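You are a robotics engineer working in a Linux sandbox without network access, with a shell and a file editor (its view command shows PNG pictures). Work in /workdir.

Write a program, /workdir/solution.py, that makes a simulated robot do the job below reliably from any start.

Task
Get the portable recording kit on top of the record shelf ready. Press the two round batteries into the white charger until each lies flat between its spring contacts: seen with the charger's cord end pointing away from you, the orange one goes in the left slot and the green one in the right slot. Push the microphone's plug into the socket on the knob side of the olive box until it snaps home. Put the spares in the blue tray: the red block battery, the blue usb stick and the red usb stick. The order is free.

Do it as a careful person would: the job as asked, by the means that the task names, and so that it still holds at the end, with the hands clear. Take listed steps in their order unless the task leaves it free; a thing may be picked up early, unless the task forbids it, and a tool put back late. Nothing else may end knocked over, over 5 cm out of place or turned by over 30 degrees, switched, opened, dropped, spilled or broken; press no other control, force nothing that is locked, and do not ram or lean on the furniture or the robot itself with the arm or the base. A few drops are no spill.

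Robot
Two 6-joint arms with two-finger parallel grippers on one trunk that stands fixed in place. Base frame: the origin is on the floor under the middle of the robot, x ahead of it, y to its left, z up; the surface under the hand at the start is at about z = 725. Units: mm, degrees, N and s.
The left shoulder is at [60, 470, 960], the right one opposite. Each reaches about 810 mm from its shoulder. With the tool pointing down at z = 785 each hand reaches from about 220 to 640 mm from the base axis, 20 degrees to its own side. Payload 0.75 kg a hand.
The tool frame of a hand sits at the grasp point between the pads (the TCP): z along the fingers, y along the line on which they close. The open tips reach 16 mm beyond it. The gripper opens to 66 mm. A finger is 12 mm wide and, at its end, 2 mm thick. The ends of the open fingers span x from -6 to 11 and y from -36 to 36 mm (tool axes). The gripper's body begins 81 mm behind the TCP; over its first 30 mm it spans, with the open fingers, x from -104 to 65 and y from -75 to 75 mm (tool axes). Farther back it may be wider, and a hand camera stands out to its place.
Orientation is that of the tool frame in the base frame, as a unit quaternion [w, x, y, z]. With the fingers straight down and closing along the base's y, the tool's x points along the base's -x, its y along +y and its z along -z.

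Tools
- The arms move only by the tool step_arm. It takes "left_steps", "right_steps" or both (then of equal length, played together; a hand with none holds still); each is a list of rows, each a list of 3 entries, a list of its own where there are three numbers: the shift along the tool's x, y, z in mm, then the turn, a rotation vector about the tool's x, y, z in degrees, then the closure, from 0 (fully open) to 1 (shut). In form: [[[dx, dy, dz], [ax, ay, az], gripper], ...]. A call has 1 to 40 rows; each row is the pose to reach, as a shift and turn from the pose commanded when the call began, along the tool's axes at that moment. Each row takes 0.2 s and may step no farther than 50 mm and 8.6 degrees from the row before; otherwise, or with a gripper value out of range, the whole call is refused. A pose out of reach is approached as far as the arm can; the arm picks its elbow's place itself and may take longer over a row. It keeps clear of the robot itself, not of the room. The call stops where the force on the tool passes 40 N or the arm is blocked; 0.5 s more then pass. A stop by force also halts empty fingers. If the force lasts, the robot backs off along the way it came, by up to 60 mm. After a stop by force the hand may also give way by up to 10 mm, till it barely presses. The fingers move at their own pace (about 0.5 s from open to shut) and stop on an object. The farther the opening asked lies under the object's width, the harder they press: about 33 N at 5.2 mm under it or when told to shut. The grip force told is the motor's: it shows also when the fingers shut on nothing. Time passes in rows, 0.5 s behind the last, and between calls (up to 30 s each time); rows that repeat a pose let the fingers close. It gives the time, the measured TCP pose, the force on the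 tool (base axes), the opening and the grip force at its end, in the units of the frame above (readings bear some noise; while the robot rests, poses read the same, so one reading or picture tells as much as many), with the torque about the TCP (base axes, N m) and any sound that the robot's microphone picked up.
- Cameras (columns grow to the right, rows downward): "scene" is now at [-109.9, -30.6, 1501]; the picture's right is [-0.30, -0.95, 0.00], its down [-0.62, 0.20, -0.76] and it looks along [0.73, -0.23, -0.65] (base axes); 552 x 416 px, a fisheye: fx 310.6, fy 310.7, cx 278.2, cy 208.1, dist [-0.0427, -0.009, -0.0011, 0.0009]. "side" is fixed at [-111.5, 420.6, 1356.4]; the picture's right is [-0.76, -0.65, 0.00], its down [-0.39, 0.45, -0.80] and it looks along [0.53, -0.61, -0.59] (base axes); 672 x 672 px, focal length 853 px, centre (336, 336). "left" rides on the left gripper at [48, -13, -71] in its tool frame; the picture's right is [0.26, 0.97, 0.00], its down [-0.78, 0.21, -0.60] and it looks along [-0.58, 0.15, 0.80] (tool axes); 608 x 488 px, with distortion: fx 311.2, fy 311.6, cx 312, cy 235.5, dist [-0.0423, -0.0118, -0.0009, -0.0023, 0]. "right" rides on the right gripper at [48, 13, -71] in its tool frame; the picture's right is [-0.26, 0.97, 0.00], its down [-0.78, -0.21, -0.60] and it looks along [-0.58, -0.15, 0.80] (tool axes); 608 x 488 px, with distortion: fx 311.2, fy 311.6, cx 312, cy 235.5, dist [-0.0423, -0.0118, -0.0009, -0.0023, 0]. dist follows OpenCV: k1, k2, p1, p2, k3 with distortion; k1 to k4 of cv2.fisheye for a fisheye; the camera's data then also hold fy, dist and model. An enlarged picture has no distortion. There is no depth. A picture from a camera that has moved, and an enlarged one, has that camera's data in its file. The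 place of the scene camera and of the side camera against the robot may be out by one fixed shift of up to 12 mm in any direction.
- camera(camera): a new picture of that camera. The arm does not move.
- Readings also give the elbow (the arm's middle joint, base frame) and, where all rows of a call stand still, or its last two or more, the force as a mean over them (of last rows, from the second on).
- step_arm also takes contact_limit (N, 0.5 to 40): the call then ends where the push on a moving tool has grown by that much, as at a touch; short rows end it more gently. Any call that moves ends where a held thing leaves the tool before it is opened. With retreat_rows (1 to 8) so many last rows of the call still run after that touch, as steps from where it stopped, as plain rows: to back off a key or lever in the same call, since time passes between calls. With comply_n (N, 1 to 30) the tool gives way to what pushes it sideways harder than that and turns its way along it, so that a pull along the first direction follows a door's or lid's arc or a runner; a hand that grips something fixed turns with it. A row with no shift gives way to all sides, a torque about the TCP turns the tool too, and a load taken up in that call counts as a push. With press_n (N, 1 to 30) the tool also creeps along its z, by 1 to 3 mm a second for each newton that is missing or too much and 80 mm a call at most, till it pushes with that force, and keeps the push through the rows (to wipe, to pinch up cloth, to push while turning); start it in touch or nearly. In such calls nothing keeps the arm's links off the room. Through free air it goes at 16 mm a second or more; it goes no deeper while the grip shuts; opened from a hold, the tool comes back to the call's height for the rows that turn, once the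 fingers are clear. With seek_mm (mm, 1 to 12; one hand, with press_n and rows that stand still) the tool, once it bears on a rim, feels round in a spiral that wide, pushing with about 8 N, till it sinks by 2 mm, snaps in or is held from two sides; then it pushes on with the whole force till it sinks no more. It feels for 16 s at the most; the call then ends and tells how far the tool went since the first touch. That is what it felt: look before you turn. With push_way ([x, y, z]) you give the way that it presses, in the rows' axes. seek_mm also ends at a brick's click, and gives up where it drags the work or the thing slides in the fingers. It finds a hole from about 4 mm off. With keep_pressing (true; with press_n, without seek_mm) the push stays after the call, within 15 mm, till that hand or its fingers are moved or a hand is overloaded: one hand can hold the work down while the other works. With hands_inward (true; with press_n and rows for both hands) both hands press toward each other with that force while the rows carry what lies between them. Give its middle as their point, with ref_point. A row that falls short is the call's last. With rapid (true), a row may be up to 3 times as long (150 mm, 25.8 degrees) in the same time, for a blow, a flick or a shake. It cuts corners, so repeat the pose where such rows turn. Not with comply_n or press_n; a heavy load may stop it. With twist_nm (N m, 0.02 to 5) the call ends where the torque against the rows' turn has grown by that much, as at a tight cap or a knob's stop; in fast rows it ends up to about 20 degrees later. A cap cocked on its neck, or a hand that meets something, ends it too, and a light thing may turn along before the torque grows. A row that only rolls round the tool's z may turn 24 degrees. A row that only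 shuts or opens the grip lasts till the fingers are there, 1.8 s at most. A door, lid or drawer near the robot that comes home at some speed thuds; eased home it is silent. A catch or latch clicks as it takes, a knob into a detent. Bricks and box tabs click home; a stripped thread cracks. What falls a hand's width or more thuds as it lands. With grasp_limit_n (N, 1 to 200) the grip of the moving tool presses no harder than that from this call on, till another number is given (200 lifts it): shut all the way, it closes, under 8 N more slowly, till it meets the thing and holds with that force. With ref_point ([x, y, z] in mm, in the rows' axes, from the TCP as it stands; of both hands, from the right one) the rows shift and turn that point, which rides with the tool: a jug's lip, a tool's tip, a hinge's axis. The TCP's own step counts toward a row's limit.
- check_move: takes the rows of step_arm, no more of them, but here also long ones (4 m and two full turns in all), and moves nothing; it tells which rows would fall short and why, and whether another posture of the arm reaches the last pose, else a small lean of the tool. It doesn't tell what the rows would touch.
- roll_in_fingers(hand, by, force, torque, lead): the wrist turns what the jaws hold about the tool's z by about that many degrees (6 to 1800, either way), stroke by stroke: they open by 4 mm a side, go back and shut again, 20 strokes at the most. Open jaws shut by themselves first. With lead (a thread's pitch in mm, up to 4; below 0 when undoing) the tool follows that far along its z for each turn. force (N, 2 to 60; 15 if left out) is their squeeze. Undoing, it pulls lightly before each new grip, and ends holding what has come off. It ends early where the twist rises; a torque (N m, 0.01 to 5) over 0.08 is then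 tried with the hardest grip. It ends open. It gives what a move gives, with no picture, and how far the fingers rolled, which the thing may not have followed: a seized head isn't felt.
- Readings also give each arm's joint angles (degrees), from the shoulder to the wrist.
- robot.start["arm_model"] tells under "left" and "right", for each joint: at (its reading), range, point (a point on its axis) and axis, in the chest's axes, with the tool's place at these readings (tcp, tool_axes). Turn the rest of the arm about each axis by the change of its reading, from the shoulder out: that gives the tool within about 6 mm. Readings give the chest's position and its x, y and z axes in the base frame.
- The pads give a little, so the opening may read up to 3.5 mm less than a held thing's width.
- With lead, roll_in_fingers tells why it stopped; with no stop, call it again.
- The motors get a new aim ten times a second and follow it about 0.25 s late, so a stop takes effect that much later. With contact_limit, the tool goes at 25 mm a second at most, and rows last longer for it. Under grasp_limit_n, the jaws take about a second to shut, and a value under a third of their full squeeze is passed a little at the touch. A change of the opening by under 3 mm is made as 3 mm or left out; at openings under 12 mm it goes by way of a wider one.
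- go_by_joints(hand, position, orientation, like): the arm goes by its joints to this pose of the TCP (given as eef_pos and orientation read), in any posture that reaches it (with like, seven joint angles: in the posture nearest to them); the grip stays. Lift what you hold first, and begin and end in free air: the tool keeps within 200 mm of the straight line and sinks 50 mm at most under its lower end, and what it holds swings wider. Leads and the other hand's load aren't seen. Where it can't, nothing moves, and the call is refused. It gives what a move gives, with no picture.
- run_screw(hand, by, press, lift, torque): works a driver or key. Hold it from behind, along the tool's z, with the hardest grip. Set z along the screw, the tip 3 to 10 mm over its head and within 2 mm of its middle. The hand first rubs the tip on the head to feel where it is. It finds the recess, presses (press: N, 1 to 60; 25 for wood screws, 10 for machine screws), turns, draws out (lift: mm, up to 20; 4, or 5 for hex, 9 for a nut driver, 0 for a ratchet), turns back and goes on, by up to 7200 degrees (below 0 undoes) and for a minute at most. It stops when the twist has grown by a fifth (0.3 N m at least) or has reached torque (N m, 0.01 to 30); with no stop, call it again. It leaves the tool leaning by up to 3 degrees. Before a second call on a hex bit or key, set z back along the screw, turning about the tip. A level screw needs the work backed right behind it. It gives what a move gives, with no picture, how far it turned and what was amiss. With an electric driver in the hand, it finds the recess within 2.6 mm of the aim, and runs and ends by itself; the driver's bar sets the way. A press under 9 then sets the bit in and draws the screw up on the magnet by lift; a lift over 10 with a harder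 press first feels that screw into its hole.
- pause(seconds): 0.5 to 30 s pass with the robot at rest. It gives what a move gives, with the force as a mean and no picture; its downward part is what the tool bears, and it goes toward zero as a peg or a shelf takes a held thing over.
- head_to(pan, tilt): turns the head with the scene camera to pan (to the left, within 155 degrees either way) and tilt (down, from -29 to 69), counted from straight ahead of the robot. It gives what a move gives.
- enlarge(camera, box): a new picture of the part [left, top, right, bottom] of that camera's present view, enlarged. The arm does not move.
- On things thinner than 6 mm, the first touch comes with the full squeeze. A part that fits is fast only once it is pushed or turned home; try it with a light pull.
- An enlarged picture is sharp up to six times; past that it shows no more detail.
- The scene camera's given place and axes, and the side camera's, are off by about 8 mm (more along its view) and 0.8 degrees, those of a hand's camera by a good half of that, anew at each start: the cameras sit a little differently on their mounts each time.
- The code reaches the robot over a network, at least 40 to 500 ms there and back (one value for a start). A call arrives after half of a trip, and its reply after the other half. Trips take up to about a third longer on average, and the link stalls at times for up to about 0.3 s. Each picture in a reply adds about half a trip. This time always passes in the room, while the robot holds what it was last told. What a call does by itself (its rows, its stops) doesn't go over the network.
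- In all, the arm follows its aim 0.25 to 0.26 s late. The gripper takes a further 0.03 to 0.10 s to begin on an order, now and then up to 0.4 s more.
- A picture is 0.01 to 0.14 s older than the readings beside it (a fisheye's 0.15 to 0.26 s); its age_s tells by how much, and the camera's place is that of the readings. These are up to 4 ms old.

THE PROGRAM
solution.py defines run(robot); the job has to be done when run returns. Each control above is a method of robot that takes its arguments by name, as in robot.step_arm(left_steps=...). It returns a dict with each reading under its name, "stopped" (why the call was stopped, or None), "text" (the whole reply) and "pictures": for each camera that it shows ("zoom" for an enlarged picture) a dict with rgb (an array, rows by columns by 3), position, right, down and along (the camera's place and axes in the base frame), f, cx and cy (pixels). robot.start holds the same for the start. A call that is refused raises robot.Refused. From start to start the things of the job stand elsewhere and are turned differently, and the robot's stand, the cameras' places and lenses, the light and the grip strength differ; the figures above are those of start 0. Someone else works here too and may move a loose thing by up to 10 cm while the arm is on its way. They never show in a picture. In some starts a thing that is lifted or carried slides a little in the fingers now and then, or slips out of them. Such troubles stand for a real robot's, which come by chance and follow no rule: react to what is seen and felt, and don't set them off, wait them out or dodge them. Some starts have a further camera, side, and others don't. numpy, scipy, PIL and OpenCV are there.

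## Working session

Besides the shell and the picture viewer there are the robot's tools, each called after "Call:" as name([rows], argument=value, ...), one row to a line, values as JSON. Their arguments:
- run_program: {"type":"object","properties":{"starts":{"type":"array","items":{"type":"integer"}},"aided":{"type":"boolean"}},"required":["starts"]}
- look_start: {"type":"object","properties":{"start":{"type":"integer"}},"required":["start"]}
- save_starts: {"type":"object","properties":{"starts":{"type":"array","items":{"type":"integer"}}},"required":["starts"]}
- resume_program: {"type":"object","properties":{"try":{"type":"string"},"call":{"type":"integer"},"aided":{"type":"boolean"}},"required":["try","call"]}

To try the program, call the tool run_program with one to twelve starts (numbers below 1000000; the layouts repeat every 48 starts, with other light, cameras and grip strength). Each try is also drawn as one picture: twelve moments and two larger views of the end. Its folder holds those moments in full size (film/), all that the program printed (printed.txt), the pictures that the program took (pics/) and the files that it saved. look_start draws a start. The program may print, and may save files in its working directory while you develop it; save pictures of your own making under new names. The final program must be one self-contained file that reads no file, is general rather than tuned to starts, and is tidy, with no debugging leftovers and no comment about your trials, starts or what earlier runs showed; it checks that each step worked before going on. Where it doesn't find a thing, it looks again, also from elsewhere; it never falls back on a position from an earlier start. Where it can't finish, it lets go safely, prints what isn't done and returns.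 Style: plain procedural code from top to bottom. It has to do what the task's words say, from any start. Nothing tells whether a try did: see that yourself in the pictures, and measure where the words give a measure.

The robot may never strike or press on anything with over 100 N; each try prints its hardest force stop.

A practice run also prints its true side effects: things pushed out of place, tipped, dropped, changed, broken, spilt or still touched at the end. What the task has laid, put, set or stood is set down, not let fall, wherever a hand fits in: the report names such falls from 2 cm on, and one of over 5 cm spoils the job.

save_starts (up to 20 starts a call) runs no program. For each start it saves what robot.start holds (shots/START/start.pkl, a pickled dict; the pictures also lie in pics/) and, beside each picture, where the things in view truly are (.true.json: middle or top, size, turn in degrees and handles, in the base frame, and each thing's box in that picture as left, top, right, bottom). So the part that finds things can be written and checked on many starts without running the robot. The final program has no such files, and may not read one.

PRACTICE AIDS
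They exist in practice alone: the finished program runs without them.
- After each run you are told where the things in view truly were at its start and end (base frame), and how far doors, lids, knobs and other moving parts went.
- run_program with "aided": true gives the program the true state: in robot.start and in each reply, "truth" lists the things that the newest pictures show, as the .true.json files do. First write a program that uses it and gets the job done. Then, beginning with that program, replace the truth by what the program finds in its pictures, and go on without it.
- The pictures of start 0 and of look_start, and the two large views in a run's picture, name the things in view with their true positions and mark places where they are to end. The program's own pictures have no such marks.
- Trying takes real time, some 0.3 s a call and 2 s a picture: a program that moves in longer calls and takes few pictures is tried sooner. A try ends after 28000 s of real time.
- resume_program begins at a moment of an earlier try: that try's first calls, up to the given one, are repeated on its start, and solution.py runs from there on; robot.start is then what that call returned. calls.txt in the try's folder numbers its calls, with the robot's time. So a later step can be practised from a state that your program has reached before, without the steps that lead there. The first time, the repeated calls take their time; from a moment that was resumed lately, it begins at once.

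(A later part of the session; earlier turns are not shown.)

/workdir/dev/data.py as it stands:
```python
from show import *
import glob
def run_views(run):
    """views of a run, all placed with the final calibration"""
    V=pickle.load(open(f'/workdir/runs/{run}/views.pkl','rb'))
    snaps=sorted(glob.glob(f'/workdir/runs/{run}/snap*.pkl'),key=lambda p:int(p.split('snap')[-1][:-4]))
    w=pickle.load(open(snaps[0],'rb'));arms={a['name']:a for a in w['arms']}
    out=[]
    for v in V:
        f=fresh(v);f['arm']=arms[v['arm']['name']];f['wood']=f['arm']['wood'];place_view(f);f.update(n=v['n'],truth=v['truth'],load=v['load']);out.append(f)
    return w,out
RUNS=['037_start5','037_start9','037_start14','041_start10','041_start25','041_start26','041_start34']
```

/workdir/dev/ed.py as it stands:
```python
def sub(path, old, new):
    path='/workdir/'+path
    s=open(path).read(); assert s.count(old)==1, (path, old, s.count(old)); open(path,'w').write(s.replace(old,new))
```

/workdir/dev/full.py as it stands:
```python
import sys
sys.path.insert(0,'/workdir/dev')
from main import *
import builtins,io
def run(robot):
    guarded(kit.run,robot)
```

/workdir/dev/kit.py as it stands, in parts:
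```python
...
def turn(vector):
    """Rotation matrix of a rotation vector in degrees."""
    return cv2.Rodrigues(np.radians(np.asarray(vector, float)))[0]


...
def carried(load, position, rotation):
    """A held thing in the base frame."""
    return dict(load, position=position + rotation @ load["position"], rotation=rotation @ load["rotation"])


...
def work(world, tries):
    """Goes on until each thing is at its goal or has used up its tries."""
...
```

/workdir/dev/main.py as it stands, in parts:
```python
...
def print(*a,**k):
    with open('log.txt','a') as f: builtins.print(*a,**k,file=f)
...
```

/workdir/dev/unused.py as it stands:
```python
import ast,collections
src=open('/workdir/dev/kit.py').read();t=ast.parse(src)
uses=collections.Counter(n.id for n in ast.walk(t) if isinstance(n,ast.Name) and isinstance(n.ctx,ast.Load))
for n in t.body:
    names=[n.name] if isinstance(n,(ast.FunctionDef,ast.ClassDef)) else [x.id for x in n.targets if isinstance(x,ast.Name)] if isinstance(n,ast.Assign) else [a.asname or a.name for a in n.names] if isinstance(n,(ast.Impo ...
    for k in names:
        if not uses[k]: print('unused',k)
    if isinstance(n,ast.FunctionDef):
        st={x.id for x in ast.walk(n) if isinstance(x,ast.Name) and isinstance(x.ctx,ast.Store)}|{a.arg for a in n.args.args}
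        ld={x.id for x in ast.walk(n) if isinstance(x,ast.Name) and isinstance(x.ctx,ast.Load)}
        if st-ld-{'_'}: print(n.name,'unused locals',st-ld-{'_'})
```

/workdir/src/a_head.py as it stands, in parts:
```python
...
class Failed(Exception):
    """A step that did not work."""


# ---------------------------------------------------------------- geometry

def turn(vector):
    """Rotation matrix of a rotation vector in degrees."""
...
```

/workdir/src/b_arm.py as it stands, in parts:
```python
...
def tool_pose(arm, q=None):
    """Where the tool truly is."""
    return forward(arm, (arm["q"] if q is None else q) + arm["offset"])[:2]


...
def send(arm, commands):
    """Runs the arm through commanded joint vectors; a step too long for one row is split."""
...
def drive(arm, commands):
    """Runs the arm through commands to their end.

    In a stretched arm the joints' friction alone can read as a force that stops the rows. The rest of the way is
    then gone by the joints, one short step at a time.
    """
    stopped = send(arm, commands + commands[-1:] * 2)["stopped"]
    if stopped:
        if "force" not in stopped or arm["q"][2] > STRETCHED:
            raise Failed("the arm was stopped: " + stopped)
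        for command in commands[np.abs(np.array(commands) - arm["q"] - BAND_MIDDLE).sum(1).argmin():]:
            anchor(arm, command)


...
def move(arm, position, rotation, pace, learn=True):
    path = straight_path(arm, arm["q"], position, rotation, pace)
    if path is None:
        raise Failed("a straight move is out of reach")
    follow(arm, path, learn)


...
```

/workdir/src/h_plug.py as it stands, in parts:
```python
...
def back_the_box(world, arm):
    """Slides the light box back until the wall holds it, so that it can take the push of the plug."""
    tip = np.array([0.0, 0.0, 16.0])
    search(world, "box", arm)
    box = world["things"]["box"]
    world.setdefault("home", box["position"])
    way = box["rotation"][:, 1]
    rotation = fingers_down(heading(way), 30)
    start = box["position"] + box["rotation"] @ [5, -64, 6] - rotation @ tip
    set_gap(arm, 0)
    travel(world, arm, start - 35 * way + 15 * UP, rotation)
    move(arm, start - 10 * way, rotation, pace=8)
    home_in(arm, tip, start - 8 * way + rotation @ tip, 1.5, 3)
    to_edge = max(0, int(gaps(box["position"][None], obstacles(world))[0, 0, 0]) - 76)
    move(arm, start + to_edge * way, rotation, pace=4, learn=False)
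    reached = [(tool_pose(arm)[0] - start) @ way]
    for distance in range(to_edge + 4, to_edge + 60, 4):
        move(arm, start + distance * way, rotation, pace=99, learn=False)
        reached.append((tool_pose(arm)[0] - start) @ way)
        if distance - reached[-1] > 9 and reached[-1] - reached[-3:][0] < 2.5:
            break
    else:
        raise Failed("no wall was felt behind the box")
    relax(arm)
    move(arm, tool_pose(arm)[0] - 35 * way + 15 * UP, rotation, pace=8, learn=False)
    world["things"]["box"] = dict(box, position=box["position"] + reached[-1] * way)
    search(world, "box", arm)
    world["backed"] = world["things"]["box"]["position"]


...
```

```bash
cd /workdir && grep -B7 -A8 "^207 !!" runs/059_start183/log.txt | cut -c1-230; echo ------; grep -B7 -A8 "^182 !!" runs/059_start27/log.txt | cut -c1-230; echo; grep -h "BRING plug" runs/059_start{39,87,135,183}/log.txt
```

```text
   176 load 0.70 [ 5.62 -0.12 18.81] moved [ 0.3  -0.12  0.2 ] [ 0.1   1.38 -0.03] err [-3.62  2.77 -1.41  1.02] gap 16.5 tilt 91.6 
   176 see tray True 0.70 0.18 [537.99 104.06 732.24] [-4.01  3.06  0.24 -0.26]
   188 see tray True 0.92 0.20 [537.96 103.67 732.24] [-4.04  2.67  0.24 -0.21]
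   188 see block battery True 0.84 0.15 [527.14 109.55 751.74] [-3.86  2.55 -1.26 -0.9 ]
188 t 366.0 BRING plug r c3 y178 l15 g26 
   193 see box True 0.76 0.15 [ 566.29 -227.21  751.24] [-3.71  2.79  0.24 -0.12]
   # 207 step_arm stopped in row 3 (right hand): the force on the tool passed its limit at 40 None [ 562. -230.  764.] [3. 3. 1.] [ 31.  43.   0.  88. -32.  28.  58.] 3
207 !! the arm was stopped: stopped in row 3 (right hand): the force on the tool passed its limit at 40 N (the readings are from after the stop); the commanded pose is now the measured one
   217 see box False 0.76 0.15 [ 566.29 -227.21  751.24] [-68.71  -1.21   0.24  -1.12]
   217 see box True 0.83 0.15 [ 630.19 -222.32  751.24] [-4.81  3.68  0.24 -0.03]
   221 see plug False 0.98 0.14 [ 405.44 -199.96  731.24] [-86.56  -8.96   0.24  26.81]
   221 see plug True 0.93 0.22 [ 489.7  -189.46  731.24] [-2.3   1.54  0.24 -2.04]
221 t 431.2 BRING plug r c1 y149 l15 g26 
   225 see box True 0.63 0.16 [ 630.41 -221.9   751.24] [-4.59  4.1   0.24  0.05]
   241 see box True 0.62 0.16 [ 630.51 -222.02  751.24] [-4.49  3.98  0.24  0.08]
241 t 474.8 BRING plug r c1 y149 l15 g26 
------
   163 see tray True 0.93 0.21 [534.53 185.55 732.03] [ 3.53  0.55  0.03 -0.33]
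   163 see blue usb stick True 0.83 0.17 [552.25 188.55 733.03] [ 3.25 -0.45  0.03 -0.47]
163 t 385.7 BRING block battery l c3 y-79 l8 g32 
   166 see block battery True 0.71 0.29 [282.71 151.88 747.53] [ 3.71 -0.12 -1.47  2.91]
   176 load 0.51 [ 7.64  0.12 19.02] moved [ 0.73  0.12 -0.08] [-0.07 -0.18  0.12] err [ 2.88  1.31 14.23  0.53] gap 16.5 tilt 89.9 
   176 see tray True 0.85 0.18 [534.54 185.56 732.03] [ 3.54  0.56  0.03 -0.33]
   # 182 step_arm stopped in row 3 (left hand): the force on the tool passed its limit at 40  None [527. 198. 781.] [-4.  1.  2.] [ 27.  44.   0.  78.  10.  48. -58.] 3
182 !! the arm was stopped: stopped in row 3 (left hand): the force on the tool passed its limit at 40 N (the readings are from after the stop); the commanded pose is now the measured one
   187 load 0.43 [ 6.88  0.05 19.06] moved [-0.76 -0.07  0.04] [ 0.15 -1.75 -0.09] err [ 4.95 -1.98  8.35  0.03] gap 16.5 tilt 91.4 
   197 see block battery True 0.66 0.28 [540.92 276.98 747.53] [ 3.92 -0.02 -1.47  5.71]
   202 see tray True 0.94 0.19 [534.25 185.49 732.03] [3.25 0.49 0.03 0.62]
   206 see block battery True 0.71 0.15 [541.56 276.74 747.53] [ 4.56 -0.26 -1.47  0.75]
206 t 471.0 BRING block battery l c3 y-89 l8 g32 
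   209 see block battery True 0.75 0.29 [540.88 277.05 747.53] [ 3.88  0.05 -1.47  3.25]
   219 load 0.75 [ 6.33 -0.17 18.67] moved [ 0.63 -0.17  0.3 ] [ 0.67  0.67 -0.14] err [ 3.88 -0.9   0.82 -0.19] gap 16.5 tilt 89.1 
   219 see tray True 0.79 0.17 [534.25 185.48 732.03] [3.25 0.48 0.03 0.62]

232 t 441.5 BRING plug r c3 y178 l15 g26 
257 t 496.5 BRING plug r c3 y178 l15 g26 
270 t 528.5 BRING plug r c1 y144 l15 g26 
187 t 436.5 BRING plug r c3 y177 l15 g26 
213 t 503.6 BRING plug r c3 y177 l15 g26 
226 t 541.4 BRING plug r c1 y143 l15 g26 
183 t 355.7 BRING plug r c3 y178 l15 g26 
209 t 411.9 BRING plug r c3 y178 l15 g26 
212 t 419.2 BRING plug r c1 y145 l15 g26 
188 t 366.0 BRING plug r c3 y178 l15 g26 
221 t 431.2 BRING plug r c1 y149 l15 g26 
241 t 474.8 BRING plug r c1 y149 l15 g26 
254 t 504.7 BRING plug r c1 y166 l15 g26 
257 t 512.4 BRING plug r c1 y167 l15 g26 
260 t 516.2 BRING plug r c1 y167 l15 g26 
```

```bash
cd /workdir/dev && cat > t49.py <<'EOF'
from t41 import *
from multiprocessing import Pool
np.set_printoptions(precision=1,suppress=True)
def fits_for(views,load,position,rotation,starts):
    freedom,fits=(3,0.7,2,1+load['skew'],8,1+load['skew']),[]
    for pitch,sink,reaches in starts:
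        swivel=turn([0,pitch,0])
        start=dict(load,position=GRIP+swivel@(load['position']-GRIP),rotation=swivel@load['rotation'])
        fits.append(fit(views,carried(start,position-sink*UP,rotation),reaches+(2.5,1.5,1),freedom,rotation))
    return fits
def one(run):
    out=[]
    try: w,V=run_views(run)
    except Exception: return out
    for v in V:
        l=v['load']
        if not l or v['focal'][0]>400 or v['gap']<l['width']-4.5: continue
        m=[k for k in MODELS[l['name']] if np.allclose(k['size'],l['size'])][0];l=dict(l,parts=m['parts'])
        F=fits_for([v],l,v['tcp'],v['tool'],[(0,0,(4,)),(0,0,(10,7,4)),(0,7,(7,4)),(0,14,(7,4)),(0,21,(7,4))])
        a=max(F[:2],key=lambda t:t['score']+.05*(t is F[0]));b=max(F,key=lambda t:t['score']+.05*(t is F[0]))
        out.append((run,v['n'],l['name'],a['score'],b['score'],np.linalg.norm(a['position']-b['position']),err(a,v['truth']),err(b,v['truth'])))
    return out
if __name__=='__main__':
    runs=[os.path.basename(d) for d in sorted(glob.glob('/workdir/runs/0[45]*_start*')) if os.path.exists(d+'/views.pkl') and int(os.path.basename(d)[:3])>=44] if (os:=__import__('os')) else 0
    with Pool(4) as p: R=sum(p.map(one,runs),[])
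    print(len(runs),len(R))
    for r in R:
        if r[5]>1.5 or (r[6] is not None and abs(r[6][2])>4) or r[3]<.4: print(r[0],r[1],r[2],'%.2f %.2f d%.1f'%r[3:6],r[6],r[7])
EOF
nproc; time python3 t49.py
```

```text
2
59 394
045_start11 84 orange battery 0.58 0.67 d6.3 [ 1.7 -3.5  1.1 -0.5] [ 1.6 -6.4 -4.5 -0.5]
045_start11 167 block battery 0.70 0.86 d5.8 [ 3.5 -3.9  2.5 -0.4] [ 3.  -3.2 -3.3 -0.7]
045_start12 85 orange battery 0.46 0.63 d6.6 [-3.4 -3.2  1.8 -0.9] [-3.6 -6.2 -4.1 -0.7]
045_start12 116 green battery 0.44 0.65 d6.7 [-3.3 -2.9  1.4 -1.4] [-3.5 -6.1 -4.5 -1.4]
045_start12 226 plug 0.30 0.30 d0.0 [-5.5 -5.1  1.  -0.8] [-5.5 -5.1  1.  -0.8]
045_start13 85 orange battery 0.41 0.62 d6.8 [-1.5  5.2  2.2  0.6] [-1.5  2.1 -3.9  0.6]
045_start13 116 green battery 0.44 0.57 d6.9 [-2.5  4.8  1.8  0.9] [-2.4  1.7 -4.4  0.9]
045_start3 123 green battery 0.53 0.68 d6.3 [ 1.7  2.1  0.9 -0. ] [ 1.5 -1.  -4.6  0. ]
045_start3 177 block battery 0.59 0.69 d6.1 [-0.6  2.7  0.6  0.2] [ 0.7  1.7 -5.3  0. ]
045_start4 95 orange battery 0.57 0.62 d6.0 [-8.2  1.1  0.   0. ] [-8.4 -1.7 -5.2  0.7]
045_start4 232 plug 0.30 0.30 d0.0 [-9.2  2.  -1.3  0.4] [-9.2  2.  -1.3  0.4]
045_start7 61 red usb stick 0.73 0.73 d0.0 [-0.  -2.9  6.3 -1. ] [-0.  -2.9  6.3 -1. ]
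045_start7 63 red usb stick 0.74 0.74 d0.0 [ 1.2 -4.4  5.6 -0.4] [ 1.2 -4.4  5.6 -0.4]
045_start7 65 red usb stick 0.73 0.73 d0.0 [ 1.5 -2.8  5.1 -0.7] [ 1.5 -2.8  5.1 -0.7]
045_start7 67 red usb stick 0.76 0.76 d0.0 [ 0.7 -2.6  5.7 -0.2] [ 0.7 -2.6  5.7 -0.2]
045_start7 154 blue usb stick 0.72 0.72 d0.0 [ 0.3 -3.   4.1 -0.4] [ 0.3 -3.   4.1 -0.4]
045_start8 148 blue usb stick 0.71 0.71 d0.0 [ 2.1  1.3  5.2 -0. ] [ 2.1  1.3  5.2 -0. ]
046_start19 131 green battery 0.39 0.39 d0.0 [-4.2  4.5  1.3 -0.4] [-4.2  4.5  1.3 -0.4]
047_start17 224 plug 0.38 0.38 d0.0 [5.5 5.8 1.9 0.7] [5.5 5.8 1.9 0.7]
047_start18 82 orange battery 0.53 0.59 d6.7 [-2.1 -0.9  2.4 -0.3] [-2.2 -4.1 -3.5 -0.1]
047_start18 112 green battery 0.53 0.71 d6.8 [-2.4 -0.8  2.4  0.4] [-2.6 -3.9 -3.6  0.4]
047_start18 173 blue usb stick 0.70 0.70 d0.0 [-2.2 -0.6  5.   0.2] [-2.2 -0.6  5.   0.2]
047_start18 195 block battery 0.70 0.89 d6.0 [ 1.4 -1.9  4.1  0.1] [-1.8 -2.4 -0.9  0.2]
047_start18 197 block battery 0.75 0.88 d6.1 [-3.  -1.2  4.6 -0.3] [-1.4 -2.5 -1.1 -0.3]
047_start18 199 block battery 0.73 0.87 d6.1 [-3.8 -2.1  4.4  0.2] [-1.5 -1.9 -1.3  0.3]
047_start18 202 block battery 0.70 0.90 d6.3 [ 0.5 -1.7  4.  -0.1] [-2.3 -2.2 -1.6 -0.1]
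047_start21 115 green battery 0.39 0.39 d0.0 [ 0.4  1.3  1.9 -0.8] [ 0.4  1.3  1.9 -0.8]
047_start22 257 plug 0.02 0.21 d7.6 [  8.    3.3  -2.9 177.9] [  7.    3.3 -10.4 177.8]
047_start22 286 plug 0.01 0.09 d21.3 [ 12.6   2.2  -5.9 169.9] [ 11.7   2.2 -27.2 169.8]
047_start22 309 plug 0.01 0.17 d21.6 [ 12.6   3.1  -6.2 170.6] [ 11.3   3.1 -27.7 170.6]
047_start22 336 plug 0.01 0.16 d20.5 [ 12.7   1.9  -5.9 171.1] [ 14.3   1.9 -26.3 171.1]
047_start23 132 green battery 0.46 0.51 d6.5 [2.  0.  2.9 0.5] [ 1.9 -3.2 -2.7  0.4]
047_start27 68 red usb stick 0.07 0.07 d0.0 [ 3.6 -0.1  1.9 -0.5] [ 3.6 -0.1  1.9 -0.5]
047_start27 75 red usb stick 0.00 0.00 d0.0 [ 3.3 -0.8  2.4 -0.6] [ 3.3 -0.8  2.4 -0.6]
047_start27 84 red usb stick 0.01 0.01 d0.0 [ 3.6 -1.   1.6 -0.3] [ 3.6 -1.   1.6 -0.3]
047_start27 146 orange battery 0.53 0.68 d6.4 [3.6 1.6 1.7 0.2] [ 3.3 -1.2 -4.1 -0. ]
047_start28 62 red usb stick 0.80 0.80 d0.0 [ 0.2  0.9  4.1 -0. ] [ 0.2  0.9  4.1 -0. ]
047_start28 87 orange battery 0.37 0.37 d0.0 [1.8 2.9 2.  0.9] [1.8 2.9 2.  0.9]
047_start31 223 plug 0.10 0.19 d6.3 [2.  5.9 3.2 1. ] [ 2.9  5.8 -3.   0.8]
048_start51 289 green battery 0.45 0.53 d6.7 [2.1 2.4 2.2 0.2] [ 2.  -0.6 -3.8  0.3]
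048_start51 367 block battery 0.53 0.74 d6.4 [-1.8  2.6  1.9  0.3] [ 0.8  0.5 -3.6  0.3]
048_start52 109 orange battery 0.55 0.62 d6.6 [-7.8  1.2 -0.6  0.4] [-7.8 -1.9 -6.4  0.6]
048_start52 292 plug 0.39 0.39 d0.0 [-8.5  1.3 -0.6  0.4] [-8.5  1.3 -0.6  0.4]
048_start54 356 green battery 0.39 0.39 d0.0 [   4.3   12.8    0.9 -179.2] [   4.3   12.8    0.9 -179.2]
048_start54 394 green battery 0.36 0.36 d0.0 [   4.    13.1    1.3 -179.1] [   4.    13.1    1.3 -179.1]
048_start55 62 red usb stick 0.76 0.76 d0.0 [-0.5 -3.6  5.3 -1. ] [-0.5 -3.6  5.3 -1. ]
048_start55 64 red usb stick 0.72 0.72 d0.0 [ 1.  -3.3  4.5 -0.6] [ 1.  -3.3  4.5 -0.6]
048_start55 68 red usb stick 0.81 0.81 d0.0 [-0.3 -2.8  5.  -0.2] [-0.3 -2.8  5.  -0.2]
048_start58 97 red usb stick 0.49 0.49 d0.0 [  5.8   7.2  -8.  -10.4] [  5.8   7.2  -8.  -10.4]
048_start58 99 red usb stick 0.48 0.48 d0.0 [  4.4   1.3  -8.8 -10.4] [  4.4   1.3  -8.8 -10.4]
048_start58 101 red usb stick 0.49 0.49 d0.0 [  5.    2.2  -8.6 -11.3] [  5.    2.2  -8.6 -11.3]
048_start58 105 red usb stick 0.46 0.46 d0.0 [  8.5   4.8  -8.2 -10.1] [  8.5   4.8  -8.2 -10.1]
048_start58 136 red usb stick 0.44 0.44 d0.0 [  5.7   2.4 -10.1  -0.2] [  5.7   2.4 -10.1  -0.2]
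048_start58 138 red usb stick 0.45 0.45 d0.0 [ 9.6  6.4 -8.6  0.5] [ 9.6  6.4 -8.6  0.5]
048_start58 140 red usb stick 0.44 0.44 d0.0 [  5.9   0.9 -10.4   0.5] [  5.9   0.9 -10.4   0.5]
048_start58 144 red usb stick 0.44 0.44 d0.0 [  6.    2.1 -10.    0.2] [  6.    2.1 -10.    0.2]
048_start58 577 green battery 0.49 0.68 d6.3 [ 3.1  1.3 -0.4  0.5] [ 3.  -1.9 -5.9  0.6]
049_start51 166 green battery 0.35 0.50 d6.8 [3.1 3.6 4.5 0.1] [ 3.1  0.6 -1.6  0.4]
049_start56 423 plug 0.27 0.27 d0.0 [   2.3   -0.     3.6 -179.3] [   2.3   -0.     3.6 -179.3]
049_start56 455 plug 0.19 0.19 d0.0 [  7.4   0.4   2.8 178.9] [  7.4   0.4   2.8 178.9]
049_start56 463 plug 0.22 0.22 d0.0 [  6.8   0.2   3.2 178.5] [  6.8   0.2   3.2 178.5]
049_start56 495 plug 0.26 0.26 d0.0 [  6.1   0.6   2.1 179.4] [  6.1   0.6   2.1 179.4]
049_start56 526 plug 0.01 0.01 d0.0 [ 15.8   0.8  -2.1 171.3] [ 15.8   0.8  -2.1 171.3]
049_start56 534 plug 0.00 0.00 d0.0 [ 16.5   0.4  -2.7 171.4] [ 16.5   0.4  -2.7 171.4]
049_start56 566 plug 0.24 0.24 d0.0 [   7.4    0.1    2.5 -178.9] [   7.4    0.1    2.5 -178.9]
049_start56 594 plug 0.08 0.08 d0.0 [ 11.3   0.4   1.3 177.5] [ 11.3   0.4   1.3 177.5]
049_start56 602 plug 0.08 0.08 d0.0 [ 11.1   0.5   1.3 178.1] [ 11.1   0.5   1.3 178.1]
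049_start56 633 plug 0.24 0.24 d0.0 [   6.8    0.8    2.1 -180. ] [   6.8    0.8    2.1 -180. ]
049_start56 661 plug 0.03 0.03 d0.0 [ 16.1   0.5  -2.7 171.3] [ 16.1   0.5  -2.7 171.3]
049_start56 669 plug 0.02 0.02 d0.0 [ 16.3   0.7  -3.8 171. ] [ 16.3   0.7  -3.8 171. ]
049_start58 139 green battery 0.50 0.65 d6.1 [ 4.   2.  -1.   0.1] [ 3.7 -0.7 -6.5  0.3]
049_start58 291 plug 0.28 0.28 d0.0 [ 4.2  1.7 -0.5 -0.3] [ 4.2  1.7 -0.5 -0.3]
049_start59 238 green battery 0.42 0.58 d6.6 [ 1.8  0.3  4.8 -0.1] [ 1.9 -2.7 -1.1 -0.7]
049_start61 85 orange battery 0.39 0.39 d0.0 [0.1 4.1 1.7 0.5] [0.1 4.1 1.7 0.5]
049_start62 294 block battery 0.42 0.63 d13.3 [-0.6 -1.4  5.5 -0.3] [ 0.  -1.7 -7.8 -0.5]
055_start59 108 orange battery 0.46 0.53 d6.1 [ 1.7 -2.6 -0.4 -0.6] [ 1.5 -4.9 -6.  -0.5]
055_start59 160 green battery 0.50 0.69 d6.4 [ 2.1 -0.2  1.9 -0.6] [ 2.  -3.4 -3.6 -0.6]
055_start70 107 orange battery 0.35 0.51 d6.6 [ 1.5  3.4 -0.2 -0.4] [ 1.3  1.1 -6.4 -0.6]
055_start81 140 orange battery 0.37 0.37 d0.0 [3.7 1.7 2.7 0.2] [3.7 1.7 2.7 0.2]
055_start81 332 plug 0.28 0.28 d0.0 [ 1.9 -0.7 -0.2  2.3] [ 1.9 -0.7 -0.2  2.3]
055_start83 134 green battery 0.42 0.54 d6.5 [-1.5  1.7  2.   0.5] [-1.6  4.5 -3.9  0.4]
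057_start39 203 orange battery 0.61 0.72 d4.9 [-3.8  1.3 -0.1 -0.1] [-3.3  4.6 -3.7  0.4]
059_start135 120 green battery 0.53 0.61 d6.0 [-2.5  0.8  1.5 -1.1] [-2.9 -2.2 -3.7 -0.4]
059_start183 65 red usb stick 0.58 0.64 d6.6 [-4.9  2.2  2.8 -2.7] [-2.5  2.9 -3.3 -2.4]
059_start183 91 orange battery 0.39 0.39 d0.0 [-2.3  1.2  0.3  0.2] [-2.3  1.2  0.3  0.2]
059_start183 121 green battery 0.45 0.61 d6.7 [-3.9  3.2  1.  -0.6] [-4.  -0.  -4.9 -0.5]
059_start27 85 orange battery 0.58 0.69 d6.0 [ 3.5 -0.1 -0.3  1.2] [ 3.  -2.8 -5.6  0.9]
059_start27 176 block battery 0.54 0.79 d13.9 [ 2.5  1.8 14.5  0.7] [2.6 1.1 0.7 0.8]
059_start27 187 block battery 0.42 0.52 d21.0 [ 4.4 -1.   8.6 -0.1] [  4.3  -1.7 -12.5   0. ]
059_start68 85 orange battery 0.42 0.52 d6.6 [-0.6 -1.5 -1.6 -0.3] [-0.9 -3.3 -7.9 -0.4]
059_start68 116 green battery 0.49 0.54 d6.3 [-0.6 -2.2  0.1 -0.9] [-0.9 -5.  -5.5 -0.6]
059_start68 222 plug 0.32 0.32 d0.0 [-0.9 -3.  -0.4  0.1] [-0.9 -3.  -0.4  0.1]
059_start87 121 green battery 0.44 0.60 d5.7 [-2.7  2.4  0.7 -0.4] [-3.1 -0.3 -4.4  0.5]
059_start96 121 green battery 0.45 0.64 d6.0 [-1.9  1.3 -0.4 -0. ] [-2.3 -1.4 -5.7  0.3]
059_start96 232 plug 0.27 0.27 d0.0 [ 0.4  0.9 -0.2 -0.3] [ 0.4  0.9 -0.2 -0.3]
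real	0m12.755s
user	0m16.583s
sys	0m5.579s
```

```bash
cd /workdir/dev && python3 - <<'EOF'
from ed import sub
sub('src/h_plug.py','''        move(arm, start + distance * way, rotation, pace=99, learn=False)
        reached.append((tool_pose(arm)[0] - start) @ way)
        if distance - reached[-1] > 9 and reached[-1] - reached[-3:][0] < 2.5:
            break
''','''        stopped = send(arm, [arm["command"]] * 0)
''') if 0 else None
sub('src/h_plug.py','''        move(arm, start + distance * way, rotation, pace=99, learn=False)
        reached.append((tool_pose(arm)[0] - start) @ way)
''','''        try:
            move(arm, start + distance * way, rotation, pace=99, learn=False)
        except Stopped:
            break
        reached.append((tool_pose(arm)[0] - start) @ way)
''')
sub('src/a_head.py','''    """A step that did not work."""
''','''    """A step that did not work."""


class Stopped(Failed):
    """A move that was ended by what the arm met."""
''')
sub('src/b_arm.py','''            raise Failed("the arm was stopped: " + stopped)''','''            raise Stopped("the arm was " + stopped)''')
EOF
cd /workdir && sh dev/build.sh && awk 'length>120' src/*.py; python3 dev/unused.py; grep -h "!! the arm was stopped" runs/0[45]*/log.txt | cut -d' ' -f7-9 | sort | uniq -c; cp dev/full.py solution.py
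```

```text
unused run
     82 let go for
     22 stopped in row
```

Call:
run_program(starts=[97,98,99,100,101,102,103,104], aided=true)

```text
start 97: the program ran to its end; ended at 558 s after 264 calls; force stops 1, the hardest at 40 N; side effects: none; picture: runs/060_start97/film.png
truly, at the start (base frame, mm): rechargeable battery middle [314.0, -167.0, 732.0], turned -94.0 degrees; first charger slot top [449.0, -57.0, 743.0], turned 90.0 degrees; rechargeable battery middle [294.0, -70.0, 732.0], turned -148.0 degrees; second charger slot top [411.0, -57.0, 743.0], turned 90.0 degrees; usb stick middle [351.0, 140.0, 729.0], turned 90.0 degrees; blue battery tray middle [482.0, 204.0, 732.0], turned 107.0 degrees; usb stick middle [571.0, 70.0, 729.0], turned 90.0 degrees; block battery middle [338.0, 101.0, 749.0], turned 97.0 degrees; microphone plug middle [358.0, -200.0, 731.0], turned 90.0 degrees; interface input socket middle [457.0, -164.0, 748.0], turned -90.0 degrees; interface gain knob middle [449.0, -200.0, 748.0], turned to 135.0 degrees (shut 0.0, open 270.0); interface volume knob middle [449.0, -280.0, 753.0], turned to 135.0 degrees (shut 0.0, open 270.0); olive audio interface middle [520.0, -230.0, 751.0], turned -90.0 degrees; battery charger middle [430.0, -50.0, 739.0], turned -180.0 degrees; microphone cord middle [419.0, -322.0, 742.0]; charger mains cord middle [542.0, -115.0, 729.0]
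truly, at the end (base frame, mm): rechargeable battery middle [442.0, -61.0, 750.0], turned 92.0 degrees; first charger slot top [444.0, -61.0, 743.0], turned 92.0 degrees; rechargeable battery middle [407.0, -62.0, 750.0], turned 92.0 degrees; second charger slot top [406.0, -62.0, 743.0], turned 92.0 degrees; usb stick middle [497.0, 166.0, 733.0], turned -74.0 degrees; blue battery tray middle [486.0, 202.0, 732.0], turned 107.0 degrees; usb stick middle [477.0, 227.0, 733.0], turned 107.0 degrees; block battery middle [500.0, 199.0, 753.0], turned -178.0 degrees; microphone plug middle [438.0, -162.0, 748.0], turned -87.0 degrees; interface input socket middle [458.0, -160.0, 748.0], turned -87.0 degrees; microphone cord middle [402.0, -328.0, 740.0]; headphones middle [450.0, 410.0, 762.0], turned 90.0 degrees; interface volume knob middle [457.0, -277.0, 752.0], turned to 135.0 degrees (shut 0.0, open 270.0); interface gain knob middle [452.0, -197.0, 748.0], turned to 135.0 degrees (shut 0.0, open 270.0); microphone middle [521.0, -465.0, 744.0], turned 87.0 degrees; olive audio interface middle [525.0, -223.0, 751.0], turned -87.0 degrees
truly, parts that move: interface gain knob turns from 0 (shut) to 270 (open) degrees: 135 at the start, 135 to 135 on the way, 135 at the end; interface volume knob turns from 0 (shut) to 270 (open) degrees: 135 at the start, 135 to 135 on the way, 135 at the end
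264 The recording kit is ready.

start 98: the program ran to its end; ended at 868 s after 408 calls; force stops 1, the hardest at 40 N; side effects: none; picture: runs/060_start98/film.png
truly, at the start (base frame, mm): rechargeable battery middle [314.0, -147.0, 732.0], turned 136.0 degrees; first charger slot top [449.0, -57.0, 743.0], turned 90.0 degrees; rechargeable battery middle [395.0, 58.0, 732.0], turned 19.0 degrees; second charger slot top [411.0, -57.0, 743.0], turned 90.0 degrees; usb stick middle [351.0, 140.0, 729.0], turned 90.0 degrees; blue battery tray middle [524.0, 202.0, 732.0], turned 23.0 degrees; usb stick middle [571.0, 70.0, 729.0], turned 90.0 degrees; block battery middle [296.0, 74.0, 749.0], turned 158.0 degrees; microphone plug middle [358.0, -200.0, 731.0], turned 90.0 degrees; interface input socket middle [457.0, -164.0, 748.0], turned -90.0 degrees; interface gain knob middle [449.0, -200.0, 748.0], turned to 135.0 degrees (shut 0.0, open 270.0); battery charger middle [430.0, -50.0, 739.0], turned 180.0 degrees; interface volume knob middle [449.0, -280.0, 753.0], turned to 135.0 degrees (shut 0.0, open 270.0); headphones middle [450.0, 410.0, 762.0], turned 90.0 degrees; olive audio interface middle [520.0, -230.0, 751.0], turned -90.0 degrees; microphone cord middle [419.0, -322.0, 742.0]
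truly, at the end (base frame, mm): rechargeable battery middle [332.0, -62.0, 732.0], turned 129.0 degrees; first charger slot top [449.0, -58.0, 743.0], turned 91.0 degrees; rechargeable battery middle [411.0, -59.0, 750.0], turned -89.0 degrees; second charger slot top [411.0, -58.0, 743.0], turned 91.0 degrees; usb stick middle [493.0, 186.0, 733.0], turned 23.0 degrees; blue battery tray middle [527.0, 201.0, 732.0], turned 23.0 degrees; usb stick middle [561.0, 215.0, 733.0], turned 23.0 degrees; block battery middle [519.0, 217.0, 753.0], turned 23.0 degrees; microphone plug middle [438.0, -164.0, 748.0], turned -87.0 degrees; interface input socket middle [458.0, -163.0, 748.0], turned -87.0 degrees; microphone cord middle [402.0, -329.0, 740.0]; headphones middle [450.0, 410.0, 762.0], turned 90.0 degrees; interface volume knob middle [456.0, -279.0, 752.0], turned to 135.0 degrees (shut 0.0, open 270.0); interface gain knob middle [452.0, -199.0, 748.0], turned to 135.0 degrees (shut 0.0, open 270.0); microphone middle [521.0, -465.0, 744.0], turned 87.0 degrees; olive audio interface middle [524.0, -225.0, 751.0], turned -87.0 degrees
truly, parts that move: interface gain knob turns from 0 (shut) to 270 (open) degrees: 135 at the start, 135 to 135 on the way, 135 at the end; interface volume knob turns from 0 (shut) to 270 (open) degrees: 135 at the start, 135 to 135 on the way, 135 at the end
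77 the orange battery is not where it was
101 the orange battery was not found
124 the orange battery was not found
147 the orange battery was not found
170 the orange battery was not found
193 the orange battery was not found
216 the orange battery was not found
239 the orange battery was not found
408 Not done: the orange battery is not in the charger

start 99: the program ran to its end; ended at 631 s after 266 calls; force stops 1, the hardest at 40 N; side effects: none; picture: runs/060_start99/film.png
truly, at the start (base frame, mm): rechargeable battery middle [372.0, 61.0, 732.0], turned 29.0 degrees; first charger slot top [449.0, -57.0, 743.0], turned 90.0 degrees; rechargeable battery middle [275.0, -75.0, 732.0], turned 92.0 degrees; second charger slot top [411.0, -57.0, 743.0], turned 90.0 degrees; usb stick middle [351.0, 140.0, 729.0], turned 90.0 degrees; blue battery tray middle [504.0, 199.0, 732.0], turned 36.0 degrees; usb stick middle [571.0, 70.0, 729.0], turned 90.0 degrees; block battery middle [294.0, 121.0, 749.0], turned -39.0 degrees; microphone plug middle [358.0, -200.0, 731.0], turned 90.0 degrees; interface input socket middle [457.0, -164.0, 748.0], turned -90.0 degrees; interface gain knob middle [449.0, -200.0, 748.0], turned to 135.0 degrees (shut 0.0, open 270.0); battery charger middle [430.0, -50.0, 739.0], turned 180.0 degrees; interface volume knob middle [449.0, -280.0, 753.0], turned to 135.0 degrees (shut 0.0, open 270.0); olive audio interface middle [520.0, -230.0, 751.0], turned -90.0 degrees; microphone cord middle [419.0, -322.0, 742.0]; charger mains cord middle [542.0, -115.0, 729.0]
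truly, at the end (base frame, mm): rechargeable battery middle [447.0, -63.0, 750.0], turned -90.0 degrees; first charger slot top [448.0, -62.0, 743.0], turned 90.0 degrees; rechargeable battery middle [411.0, -61.0, 750.0], turned -91.0 degrees; second charger slot top [411.0, -62.0, 743.0], turned 90.0 degrees; usb stick middle [537.0, 219.0, 733.0], turned -144.0 degrees; blue battery tray middle [507.0, 198.0, 732.0], turned 36.0 degrees; usb stick middle [477.0, 176.0, 733.0], turned 21.0 degrees; block battery middle [510.0, 185.0, 753.0], turned -84.0 degrees; microphone plug middle [438.0, -162.0, 748.0], turned -87.0 degrees; interface input socket middle [458.0, -161.0, 748.0], turned -87.0 degrees; microphone cord middle [402.0, -328.0, 740.0]; headphones middle [450.0, 410.0, 762.0], turned 90.0 degrees; interface volume knob middle [456.0, -277.0, 752.0], turned to 135.0 degrees (shut 0.0, open 270.0); interface gain knob middle [452.0, -197.0, 748.0], turned to 135.0 degrees (shut 0.0, open 270.0); microphone middle [521.0, -465.0, 744.0], turned 87.0 degrees; olive audio interface middle [525.0, -223.0, 751.0], turned -87.0 degrees
truly, parts that move: interface gain knob turns from 0 (shut) to 270 (open) degrees: 135 at the start, 135 to 135 on the way, 135 at the end; interface volume knob turns from 0 (shut) to 270 (open) degrees: 135 at the start, 135 to 135 on the way, 135 at the end
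266 The recording kit is ready.

start 100: the program ran to its end; ended at 637 s after 269 calls; force stops 1, the hardest at 40 N; side effects: none; picture: runs/060_start100/film.png
truly, at the start (base frame, mm): rechargeable battery middle [347.0, -101.0, 732.0], turned 9.0 degrees; first charger slot top [449.0, -57.0, 743.0], turned 90.0 degrees; rechargeable battery middle [374.0, 49.0, 732.0], turned 41.0 degrees; second charger slot top [411.0, -57.0, 743.0], turned 90.0 degrees; usb stick middle [351.0, 140.0, 729.0], turned 90.0 degrees; blue battery tray middle [486.0, 194.0, 732.0], turned 95.0 degrees; usb stick middle [571.0, 70.0, 729.0], turned 90.0 degrees; block battery middle [427.0, 57.0, 749.0], turned -21.0 degrees; microphone plug middle [358.0, -200.0, 731.0], turned 90.0 degrees; interface input socket middle [457.0, -164.0, 748.0], turned -90.0 degrees; interface gain knob middle [449.0, -200.0, 748.0], turned to 135.0 degrees (shut 0.0, open 270.0); interface volume knob middle [449.0, -280.0, 753.0], turned to 135.0 degrees (shut 0.0, open 270.0); battery charger middle [430.0, -50.0, 739.0], turned 180.0 degrees; microphone cord middle [419.0, -322.0, 742.0]; olive audio interface middle [520.0, -230.0, 751.0], turned -90.0 degrees; charger mains cord middle [542.0, -115.0, 729.0]
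truly, at the end (base frame, mm): rechargeable battery middle [447.0, -60.0, 750.0], turned -90.0 degrees; first charger slot top [448.0, -59.0, 743.0], turned 90.0 degrees; rechargeable battery middle [411.0, -60.0, 750.0], turned -90.0 degrees; second charger slot top [411.0, -59.0, 743.0], turned 90.0 degrees; usb stick middle [484.0, 229.0, 733.0], turned -85.0 degrees; blue battery tray middle [488.0, 193.0, 732.0], turned 95.0 degrees; usb stick middle [490.0, 162.0, 733.0], turned 95.0 degrees; block battery middle [500.0, 195.0, 753.0], turned -10.0 degrees; microphone plug middle [437.0, -162.0, 748.0], turned -87.0 degrees; interface input socket middle [457.0, -161.0, 748.0], turned -87.0 degrees; microphone cord middle [402.0, -327.0, 740.0]; headphones middle [450.0, 410.0, 762.0], turned 90.0 degrees; interface volume knob middle [456.0, -277.0, 752.0], turned to 135.0 degrees (shut 0.0, open 270.0); interface gain knob middle [451.0, -197.0, 748.0], turned to 135.0 degrees (shut 0.0, open 270.0); microphone middle [521.0, -465.0, 744.0], turned 87.0 degrees; olive audio interface middle [524.0, -223.0, 751.0], turned -87.0 degrees
truly, parts that move: interface gain knob turns from 0 (shut) to 270 (open) degrees: 135 at the start, 135 to 135 on the way, 135 at the end; interface volume knob turns from 0 (shut) to 270 (open) degrees: 135 at the start, 135 to 135 on the way, 135 at the end
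269 The recording kit is ready.

start 101: the program ran to its end; ended at 656 s after 264 calls; force stops 1, the hardest at 40 N; side effects: none; picture: runs/060_start101/film.png
truly, at the start (base frame, mm): rechargeable battery middle [343.0, -133.0, 732.0], turned 93.0 degrees; first charger slot top [449.0, -107.0, 743.0], turned 90.0 degrees; rechargeable battery middle [290.0, -16.0, 732.0], turned -9.0 degrees; second charger slot top [411.0, -107.0, 743.0], turned 90.0 degrees; usb stick middle [351.0, 90.0, 729.0], turned 90.0 degrees; blue battery tray middle [501.0, 123.0, 732.0], turned 177.0 degrees; usb stick middle [571.0, 20.0, 729.0], turned 90.0 degrees; block battery middle [328.0, 33.0, 749.0], turned -12.0 degrees; microphone plug middle [358.0, -250.0, 731.0], turned 90.0 degrees; interface input socket middle [457.0, -214.0, 748.0], turned -90.0 degrees; interface gain knob middle [449.0, -250.0, 748.0], turned to 135.0 degrees (shut 0.0, open 270.0); battery charger middle [430.0, -100.0, 739.0], turned -180.0 degrees; interface volume knob middle [449.0, -330.0, 753.0], turned to 135.0 degrees (shut 0.0, open 270.0); olive audio interface middle [520.0, -280.0, 751.0], turned -90.0 degrees; charger mains cord middle [542.0, -165.0, 729.0]; microphone cord middle [419.0, -372.0, 742.0]
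truly, at the end (base frame, mm): rechargeable battery middle [449.0, -110.0, 750.0], turned -90.0 degrees; first charger slot top [449.0, -110.0, 743.0], turned 90.0 degrees; rechargeable battery middle [412.0, -110.0, 750.0], turned -90.0 degrees; second charger slot top [411.0, -110.0, 743.0], turned 90.0 degrees; usb stick middle [466.0, 125.0, 733.0], turned 177.0 degrees; blue battery tray middle [503.0, 122.0, 732.0], turned 177.0 degrees; usb stick middle [539.0, 116.0, 733.0], turned -2.0 degrees; block battery middle [510.0, 134.0, 753.0], turned 87.0 degrees; microphone plug middle [439.0, -212.0, 748.0], turned -87.0 degrees; interface input socket middle [459.0, -211.0, 748.0], turned -87.0 degrees; microphone cord middle [402.0, -378.0, 740.0]; headphones middle [450.0, 360.0, 762.0], turned 90.0 degrees; interface volume knob middle [457.0, -327.0, 752.0], turned to 135.0 degrees (shut 0.0, open 270.0); interface gain knob middle [453.0, -247.0, 748.0], turned to 135.0 degrees (shut 0.0, open 270.0); olive audio interface middle [526.0, -273.0, 751.0], turned -87.0 degrees; microphone middle [521.0, -515.0, 744.0], turned 87.0 degrees
truly, parts that move: interface gain knob turns from 0 (shut) to 270 (open) degrees: 135 at the start, 135 to 135 on the way, 135 at the end; interface volume knob turns from 0 (shut) to 270 (open) degrees: 135 at the start, 135 to 135 on the way, 135 at the end
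264 The recording kit is ready.

start 102: the program ran to its end; ended at 613 s after 273 calls; force stops 0; side effects: none; picture: runs/060_start102/film.png
truly, at the start (base frame, mm): rechargeable battery middle [285.0, 9.0, 732.0], turned 108.0 degrees; first charger slot top [449.0, -7.0, 743.0], turned 90.0 degrees; rechargeable battery middle [336.0, 44.0, 732.0], turned -68.0 degrees; second charger slot top [411.0, -7.0, 743.0], turned 90.0 degrees; usb stick middle [351.0, 190.0, 729.0], turned 90.0 degrees; blue battery tray middle [521.0, 251.0, 732.0], turned 31.0 degrees; usb stick middle [571.0, 120.0, 729.0], turned 90.0 degrees; block battery middle [383.0, 234.0, 749.0], turned 164.0 degrees; microphone plug middle [358.0, -150.0, 731.0], turned 90.0 degrees; interface input socket middle [457.0, -114.0, 748.0], turned -90.0 degrees; interface gain knob middle [449.0, -150.0, 748.0], turned to 135.0 degrees (shut 0.0, open 270.0); interface volume knob middle [449.0, -230.0, 753.0], turned to 135.0 degrees (shut 0.0, open 270.0); battery charger middle [430.0, 0.0, 739.0], turned 180.0 degrees; headphones middle [450.0, 460.0, 762.0], turned 90.0 degrees; microphone cord middle [419.0, -272.0, 742.0]; olive audio interface middle [520.0, -180.0, 751.0], turned -90.0 degrees
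truly, at the end (base frame, mm): rechargeable battery middle [449.0, -11.0, 750.0], turned 91.0 degrees; first charger slot top [448.0, -11.0, 743.0], turned 90.0 degrees; rechargeable battery middle [412.0, -11.0, 750.0], turned 90.0 degrees; second charger slot top [411.0, -11.0, 743.0], turned 90.0 degrees; usb stick middle [550.0, 267.0, 733.0], turned 31.0 degrees; blue battery tray middle [518.0, 249.0, 732.0], turned 31.0 degrees; usb stick middle [488.0, 231.0, 733.0], turned -148.0 degrees; block battery middle [525.0, 238.0, 753.0], turned 107.0 degrees; microphone plug middle [439.0, -117.0, 747.0], turned -87.0 degrees; interface input socket middle [459.0, -116.0, 747.0], turned -87.0 degrees; microphone cord middle [401.0, -282.0, 740.0]; headphones middle [450.0, 460.0, 762.0], turned 90.0 degrees; interface volume knob middle [457.0, -232.0, 752.0], turned to 135.0 degrees (shut 0.0, open 270.0); microphone middle [521.0, -415.0, 744.0], turned 87.0 degrees; interface gain knob middle [453.0, -152.0, 747.0], turned to 135.0 degrees (shut 0.0, open 270.0); olive audio interface middle [526.0, -178.0, 751.0], turned -87.0 degrees
truly, parts that move: interface gain knob turns from 0 (shut) to 270 (open) degrees: 135 at the start, 135 to 135 on the way, 135 at the end; interface volume knob turns from 0 (shut) to 270 (open) degrees: 135 at the start, 135 to 135 on the way, 135 at the end
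52 the red usb stick has been moved
56 the red usb stick has been moved
273 The recording kit is ready.

start 103: the program ran to its end; ended at 582 s after 271 calls; force stops 1, the hardest at 40 N; side effects: none; picture: runs/060_start103/film.png
truly, at the start (base frame, mm): rechargeable battery middle [280.0, -41.0, 732.0], turned -177.0 degrees; first charger slot top [449.0, -57.0, 743.0], turned 90.0 degrees; rechargeable battery middle [272.0, 12.0, 732.0], turned -166.0 degrees; second charger slot top [411.0, -57.0, 743.0], turned 90.0 degrees; usb stick middle [351.0, 140.0, 729.0], turned 90.0 degrees; blue battery tray middle [494.0, 191.0, 732.0], turned 13.0 degrees; usb stick middle [571.0, 70.0, 729.0], turned 90.0 degrees; block battery middle [360.0, -28.0, 749.0], turned -14.0 degrees; microphone plug middle [358.0, -200.0, 731.0], turned 90.0 degrees; interface input socket middle [457.0, -164.0, 748.0], turned -90.0 degrees; interface gain knob middle [449.0, -200.0, 748.0], turned to 135.0 degrees (shut 0.0, open 270.0); battery charger middle [430.0, -50.0, 739.0], turned -180.0 degrees; interface volume knob middle [449.0, -280.0, 753.0], turned to 135.0 degrees (shut 0.0, open 270.0); olive audio interface middle [520.0, -230.0, 751.0], turned -90.0 degrees; microphone cord middle [419.0, -322.0, 742.0]; charger mains cord middle [542.0, -115.0, 729.0]
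truly, at the end (base frame, mm): rechargeable battery middle [450.0, -57.0, 750.0], turned -90.0 degrees; first charger slot top [449.0, -59.0, 743.0], turned 90.0 degrees; rechargeable battery middle [412.0, -59.0, 750.0], turned -90.0 degrees; second charger slot top [411.0, -59.0, 743.0], turned 90.0 degrees; usb stick middle [532.0, 197.0, 733.0], turned -166.0 degrees; blue battery tray middle [497.0, 189.0, 732.0], turned 14.0 degrees; usb stick middle [461.0, 180.0, 733.0], turned 14.0 degrees; block battery middle [495.0, 206.0, 753.0], turned -166.0 degrees; microphone plug middle [437.0, -165.0, 748.0], turned -87.0 degrees; interface input socket middle [456.0, -164.0, 748.0], turned -87.0 degrees; microphone cord middle [400.0, -330.0, 740.0]; headphones middle [450.0, 410.0, 762.0], turned 90.0 degrees; interface volume knob middle [455.0, -280.0, 752.0], turned to 135.0 degrees (shut 0.0, open 270.0); interface gain knob middle [450.0, -200.0, 748.0], turned to 135.0 degrees (shut 0.0, open 270.0); microphone middle [521.0, -465.0, 744.0], turned 87.0 degrees; olive audio interface middle [523.0, -226.0, 751.0], turned -87.0 degrees
truly, parts that move: interface gain knob turns from 0 (shut) to 270 (open) degrees: 135 at the start, 135 to 135 on the way, 135 at the end; interface volume knob turns from 0 (shut) to 270 (open) degrees: 135 at the start, 135 to 135 on the way, 135 at the end
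52 the red usb stick has been moved
271 The recording kit is ready.

start 104: the program ran to its end; ended at 559 s after 261 calls; force stops 1, the hardest at 40 N; side effects: none; picture: runs/060_start104/film.png
truly, at the start (base frame, mm): rechargeable battery middle [262.0, -183.0, 732.0], turned 102.0 degrees; first charger slot top [449.0, -107.0, 743.0], turned 90.0 degrees; rechargeable battery middle [348.0, -192.0, 732.0], turned 92.0 degrees; second charger slot top [411.0, -107.0, 743.0], turned 90.0 degrees; usb stick middle [351.0, 90.0, 729.0], turned 90.0 degrees; blue battery tray middle [497.0, 164.0, 732.0], turned -75.0 degrees; usb stick middle [571.0, 20.0, 729.0], turned 90.0 degrees; block battery middle [357.0, 150.0, 749.0], turned 78.0 degrees; microphone plug middle [358.0, -250.0, 731.0], turned 90.0 degrees; interface input socket middle [457.0, -214.0, 748.0], turned -90.0 degrees; interface gain knob middle [449.0, -250.0, 748.0], turned to 135.0 degrees (shut 0.0, open 270.0); interface volume knob middle [449.0, -330.0, 753.0], turned to 135.0 degrees (shut 0.0, open 270.0); olive audio interface middle [520.0, -280.0, 751.0], turned -90.0 degrees; battery charger middle [430.0, -100.0, 739.0], turned -180.0 degrees; microphone cord middle [419.0, -372.0, 742.0]; charger mains cord middle [542.0, -165.0, 729.0]
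truly, at the end (base frame, mm): rechargeable battery middle [450.0, -111.0, 750.0], turned 90.0 degrees; first charger slot top [449.0, -112.0, 743.0], turned 90.0 degrees; rechargeable battery middle [413.0, -112.0, 750.0], turned 90.0 degrees; second charger slot top [411.0, -112.0, 743.0], turned 90.0 degrees; usb stick middle [486.0, 198.0, 733.0], turned 104.0 degrees; blue battery tray middle [496.0, 164.0, 732.0], turned -75.0 degrees; usb stick middle [504.0, 133.0, 733.0], turned 106.0 degrees; block battery middle [508.0, 166.0, 753.0], turned -151.0 degrees; microphone plug middle [438.0, -212.0, 748.0], turned -86.0 degrees; interface input socket middle [458.0, -211.0, 748.0], turned -86.0 degrees; microphone cord middle [402.0, -379.0, 740.0]; interface volume knob middle [458.0, -327.0, 752.0], turned to 135.0 degrees (shut 0.0, open 270.0); headphones middle [450.0, 360.0, 762.0], turned 90.0 degrees; interface gain knob middle [452.0, -248.0, 748.0], turned to 135.0 degrees (shut 0.0, open 270.0); olive audio interface middle [525.0, -272.0, 751.0], turned -86.0 degrees; microphone middle [521.0, -515.0, 744.0], turned 87.0 degrees
truly, parts that move: interface gain knob turns from 0 (shut) to 270 (open) degrees: 135 at the start, 135 to 135 on the way, 135 at the end; interface volume knob turns from 0 (shut) to 270 (open) degrees: 135 at the start, 135 to 135 on the way, 135 at the end
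261 The recording kit is ready.
```

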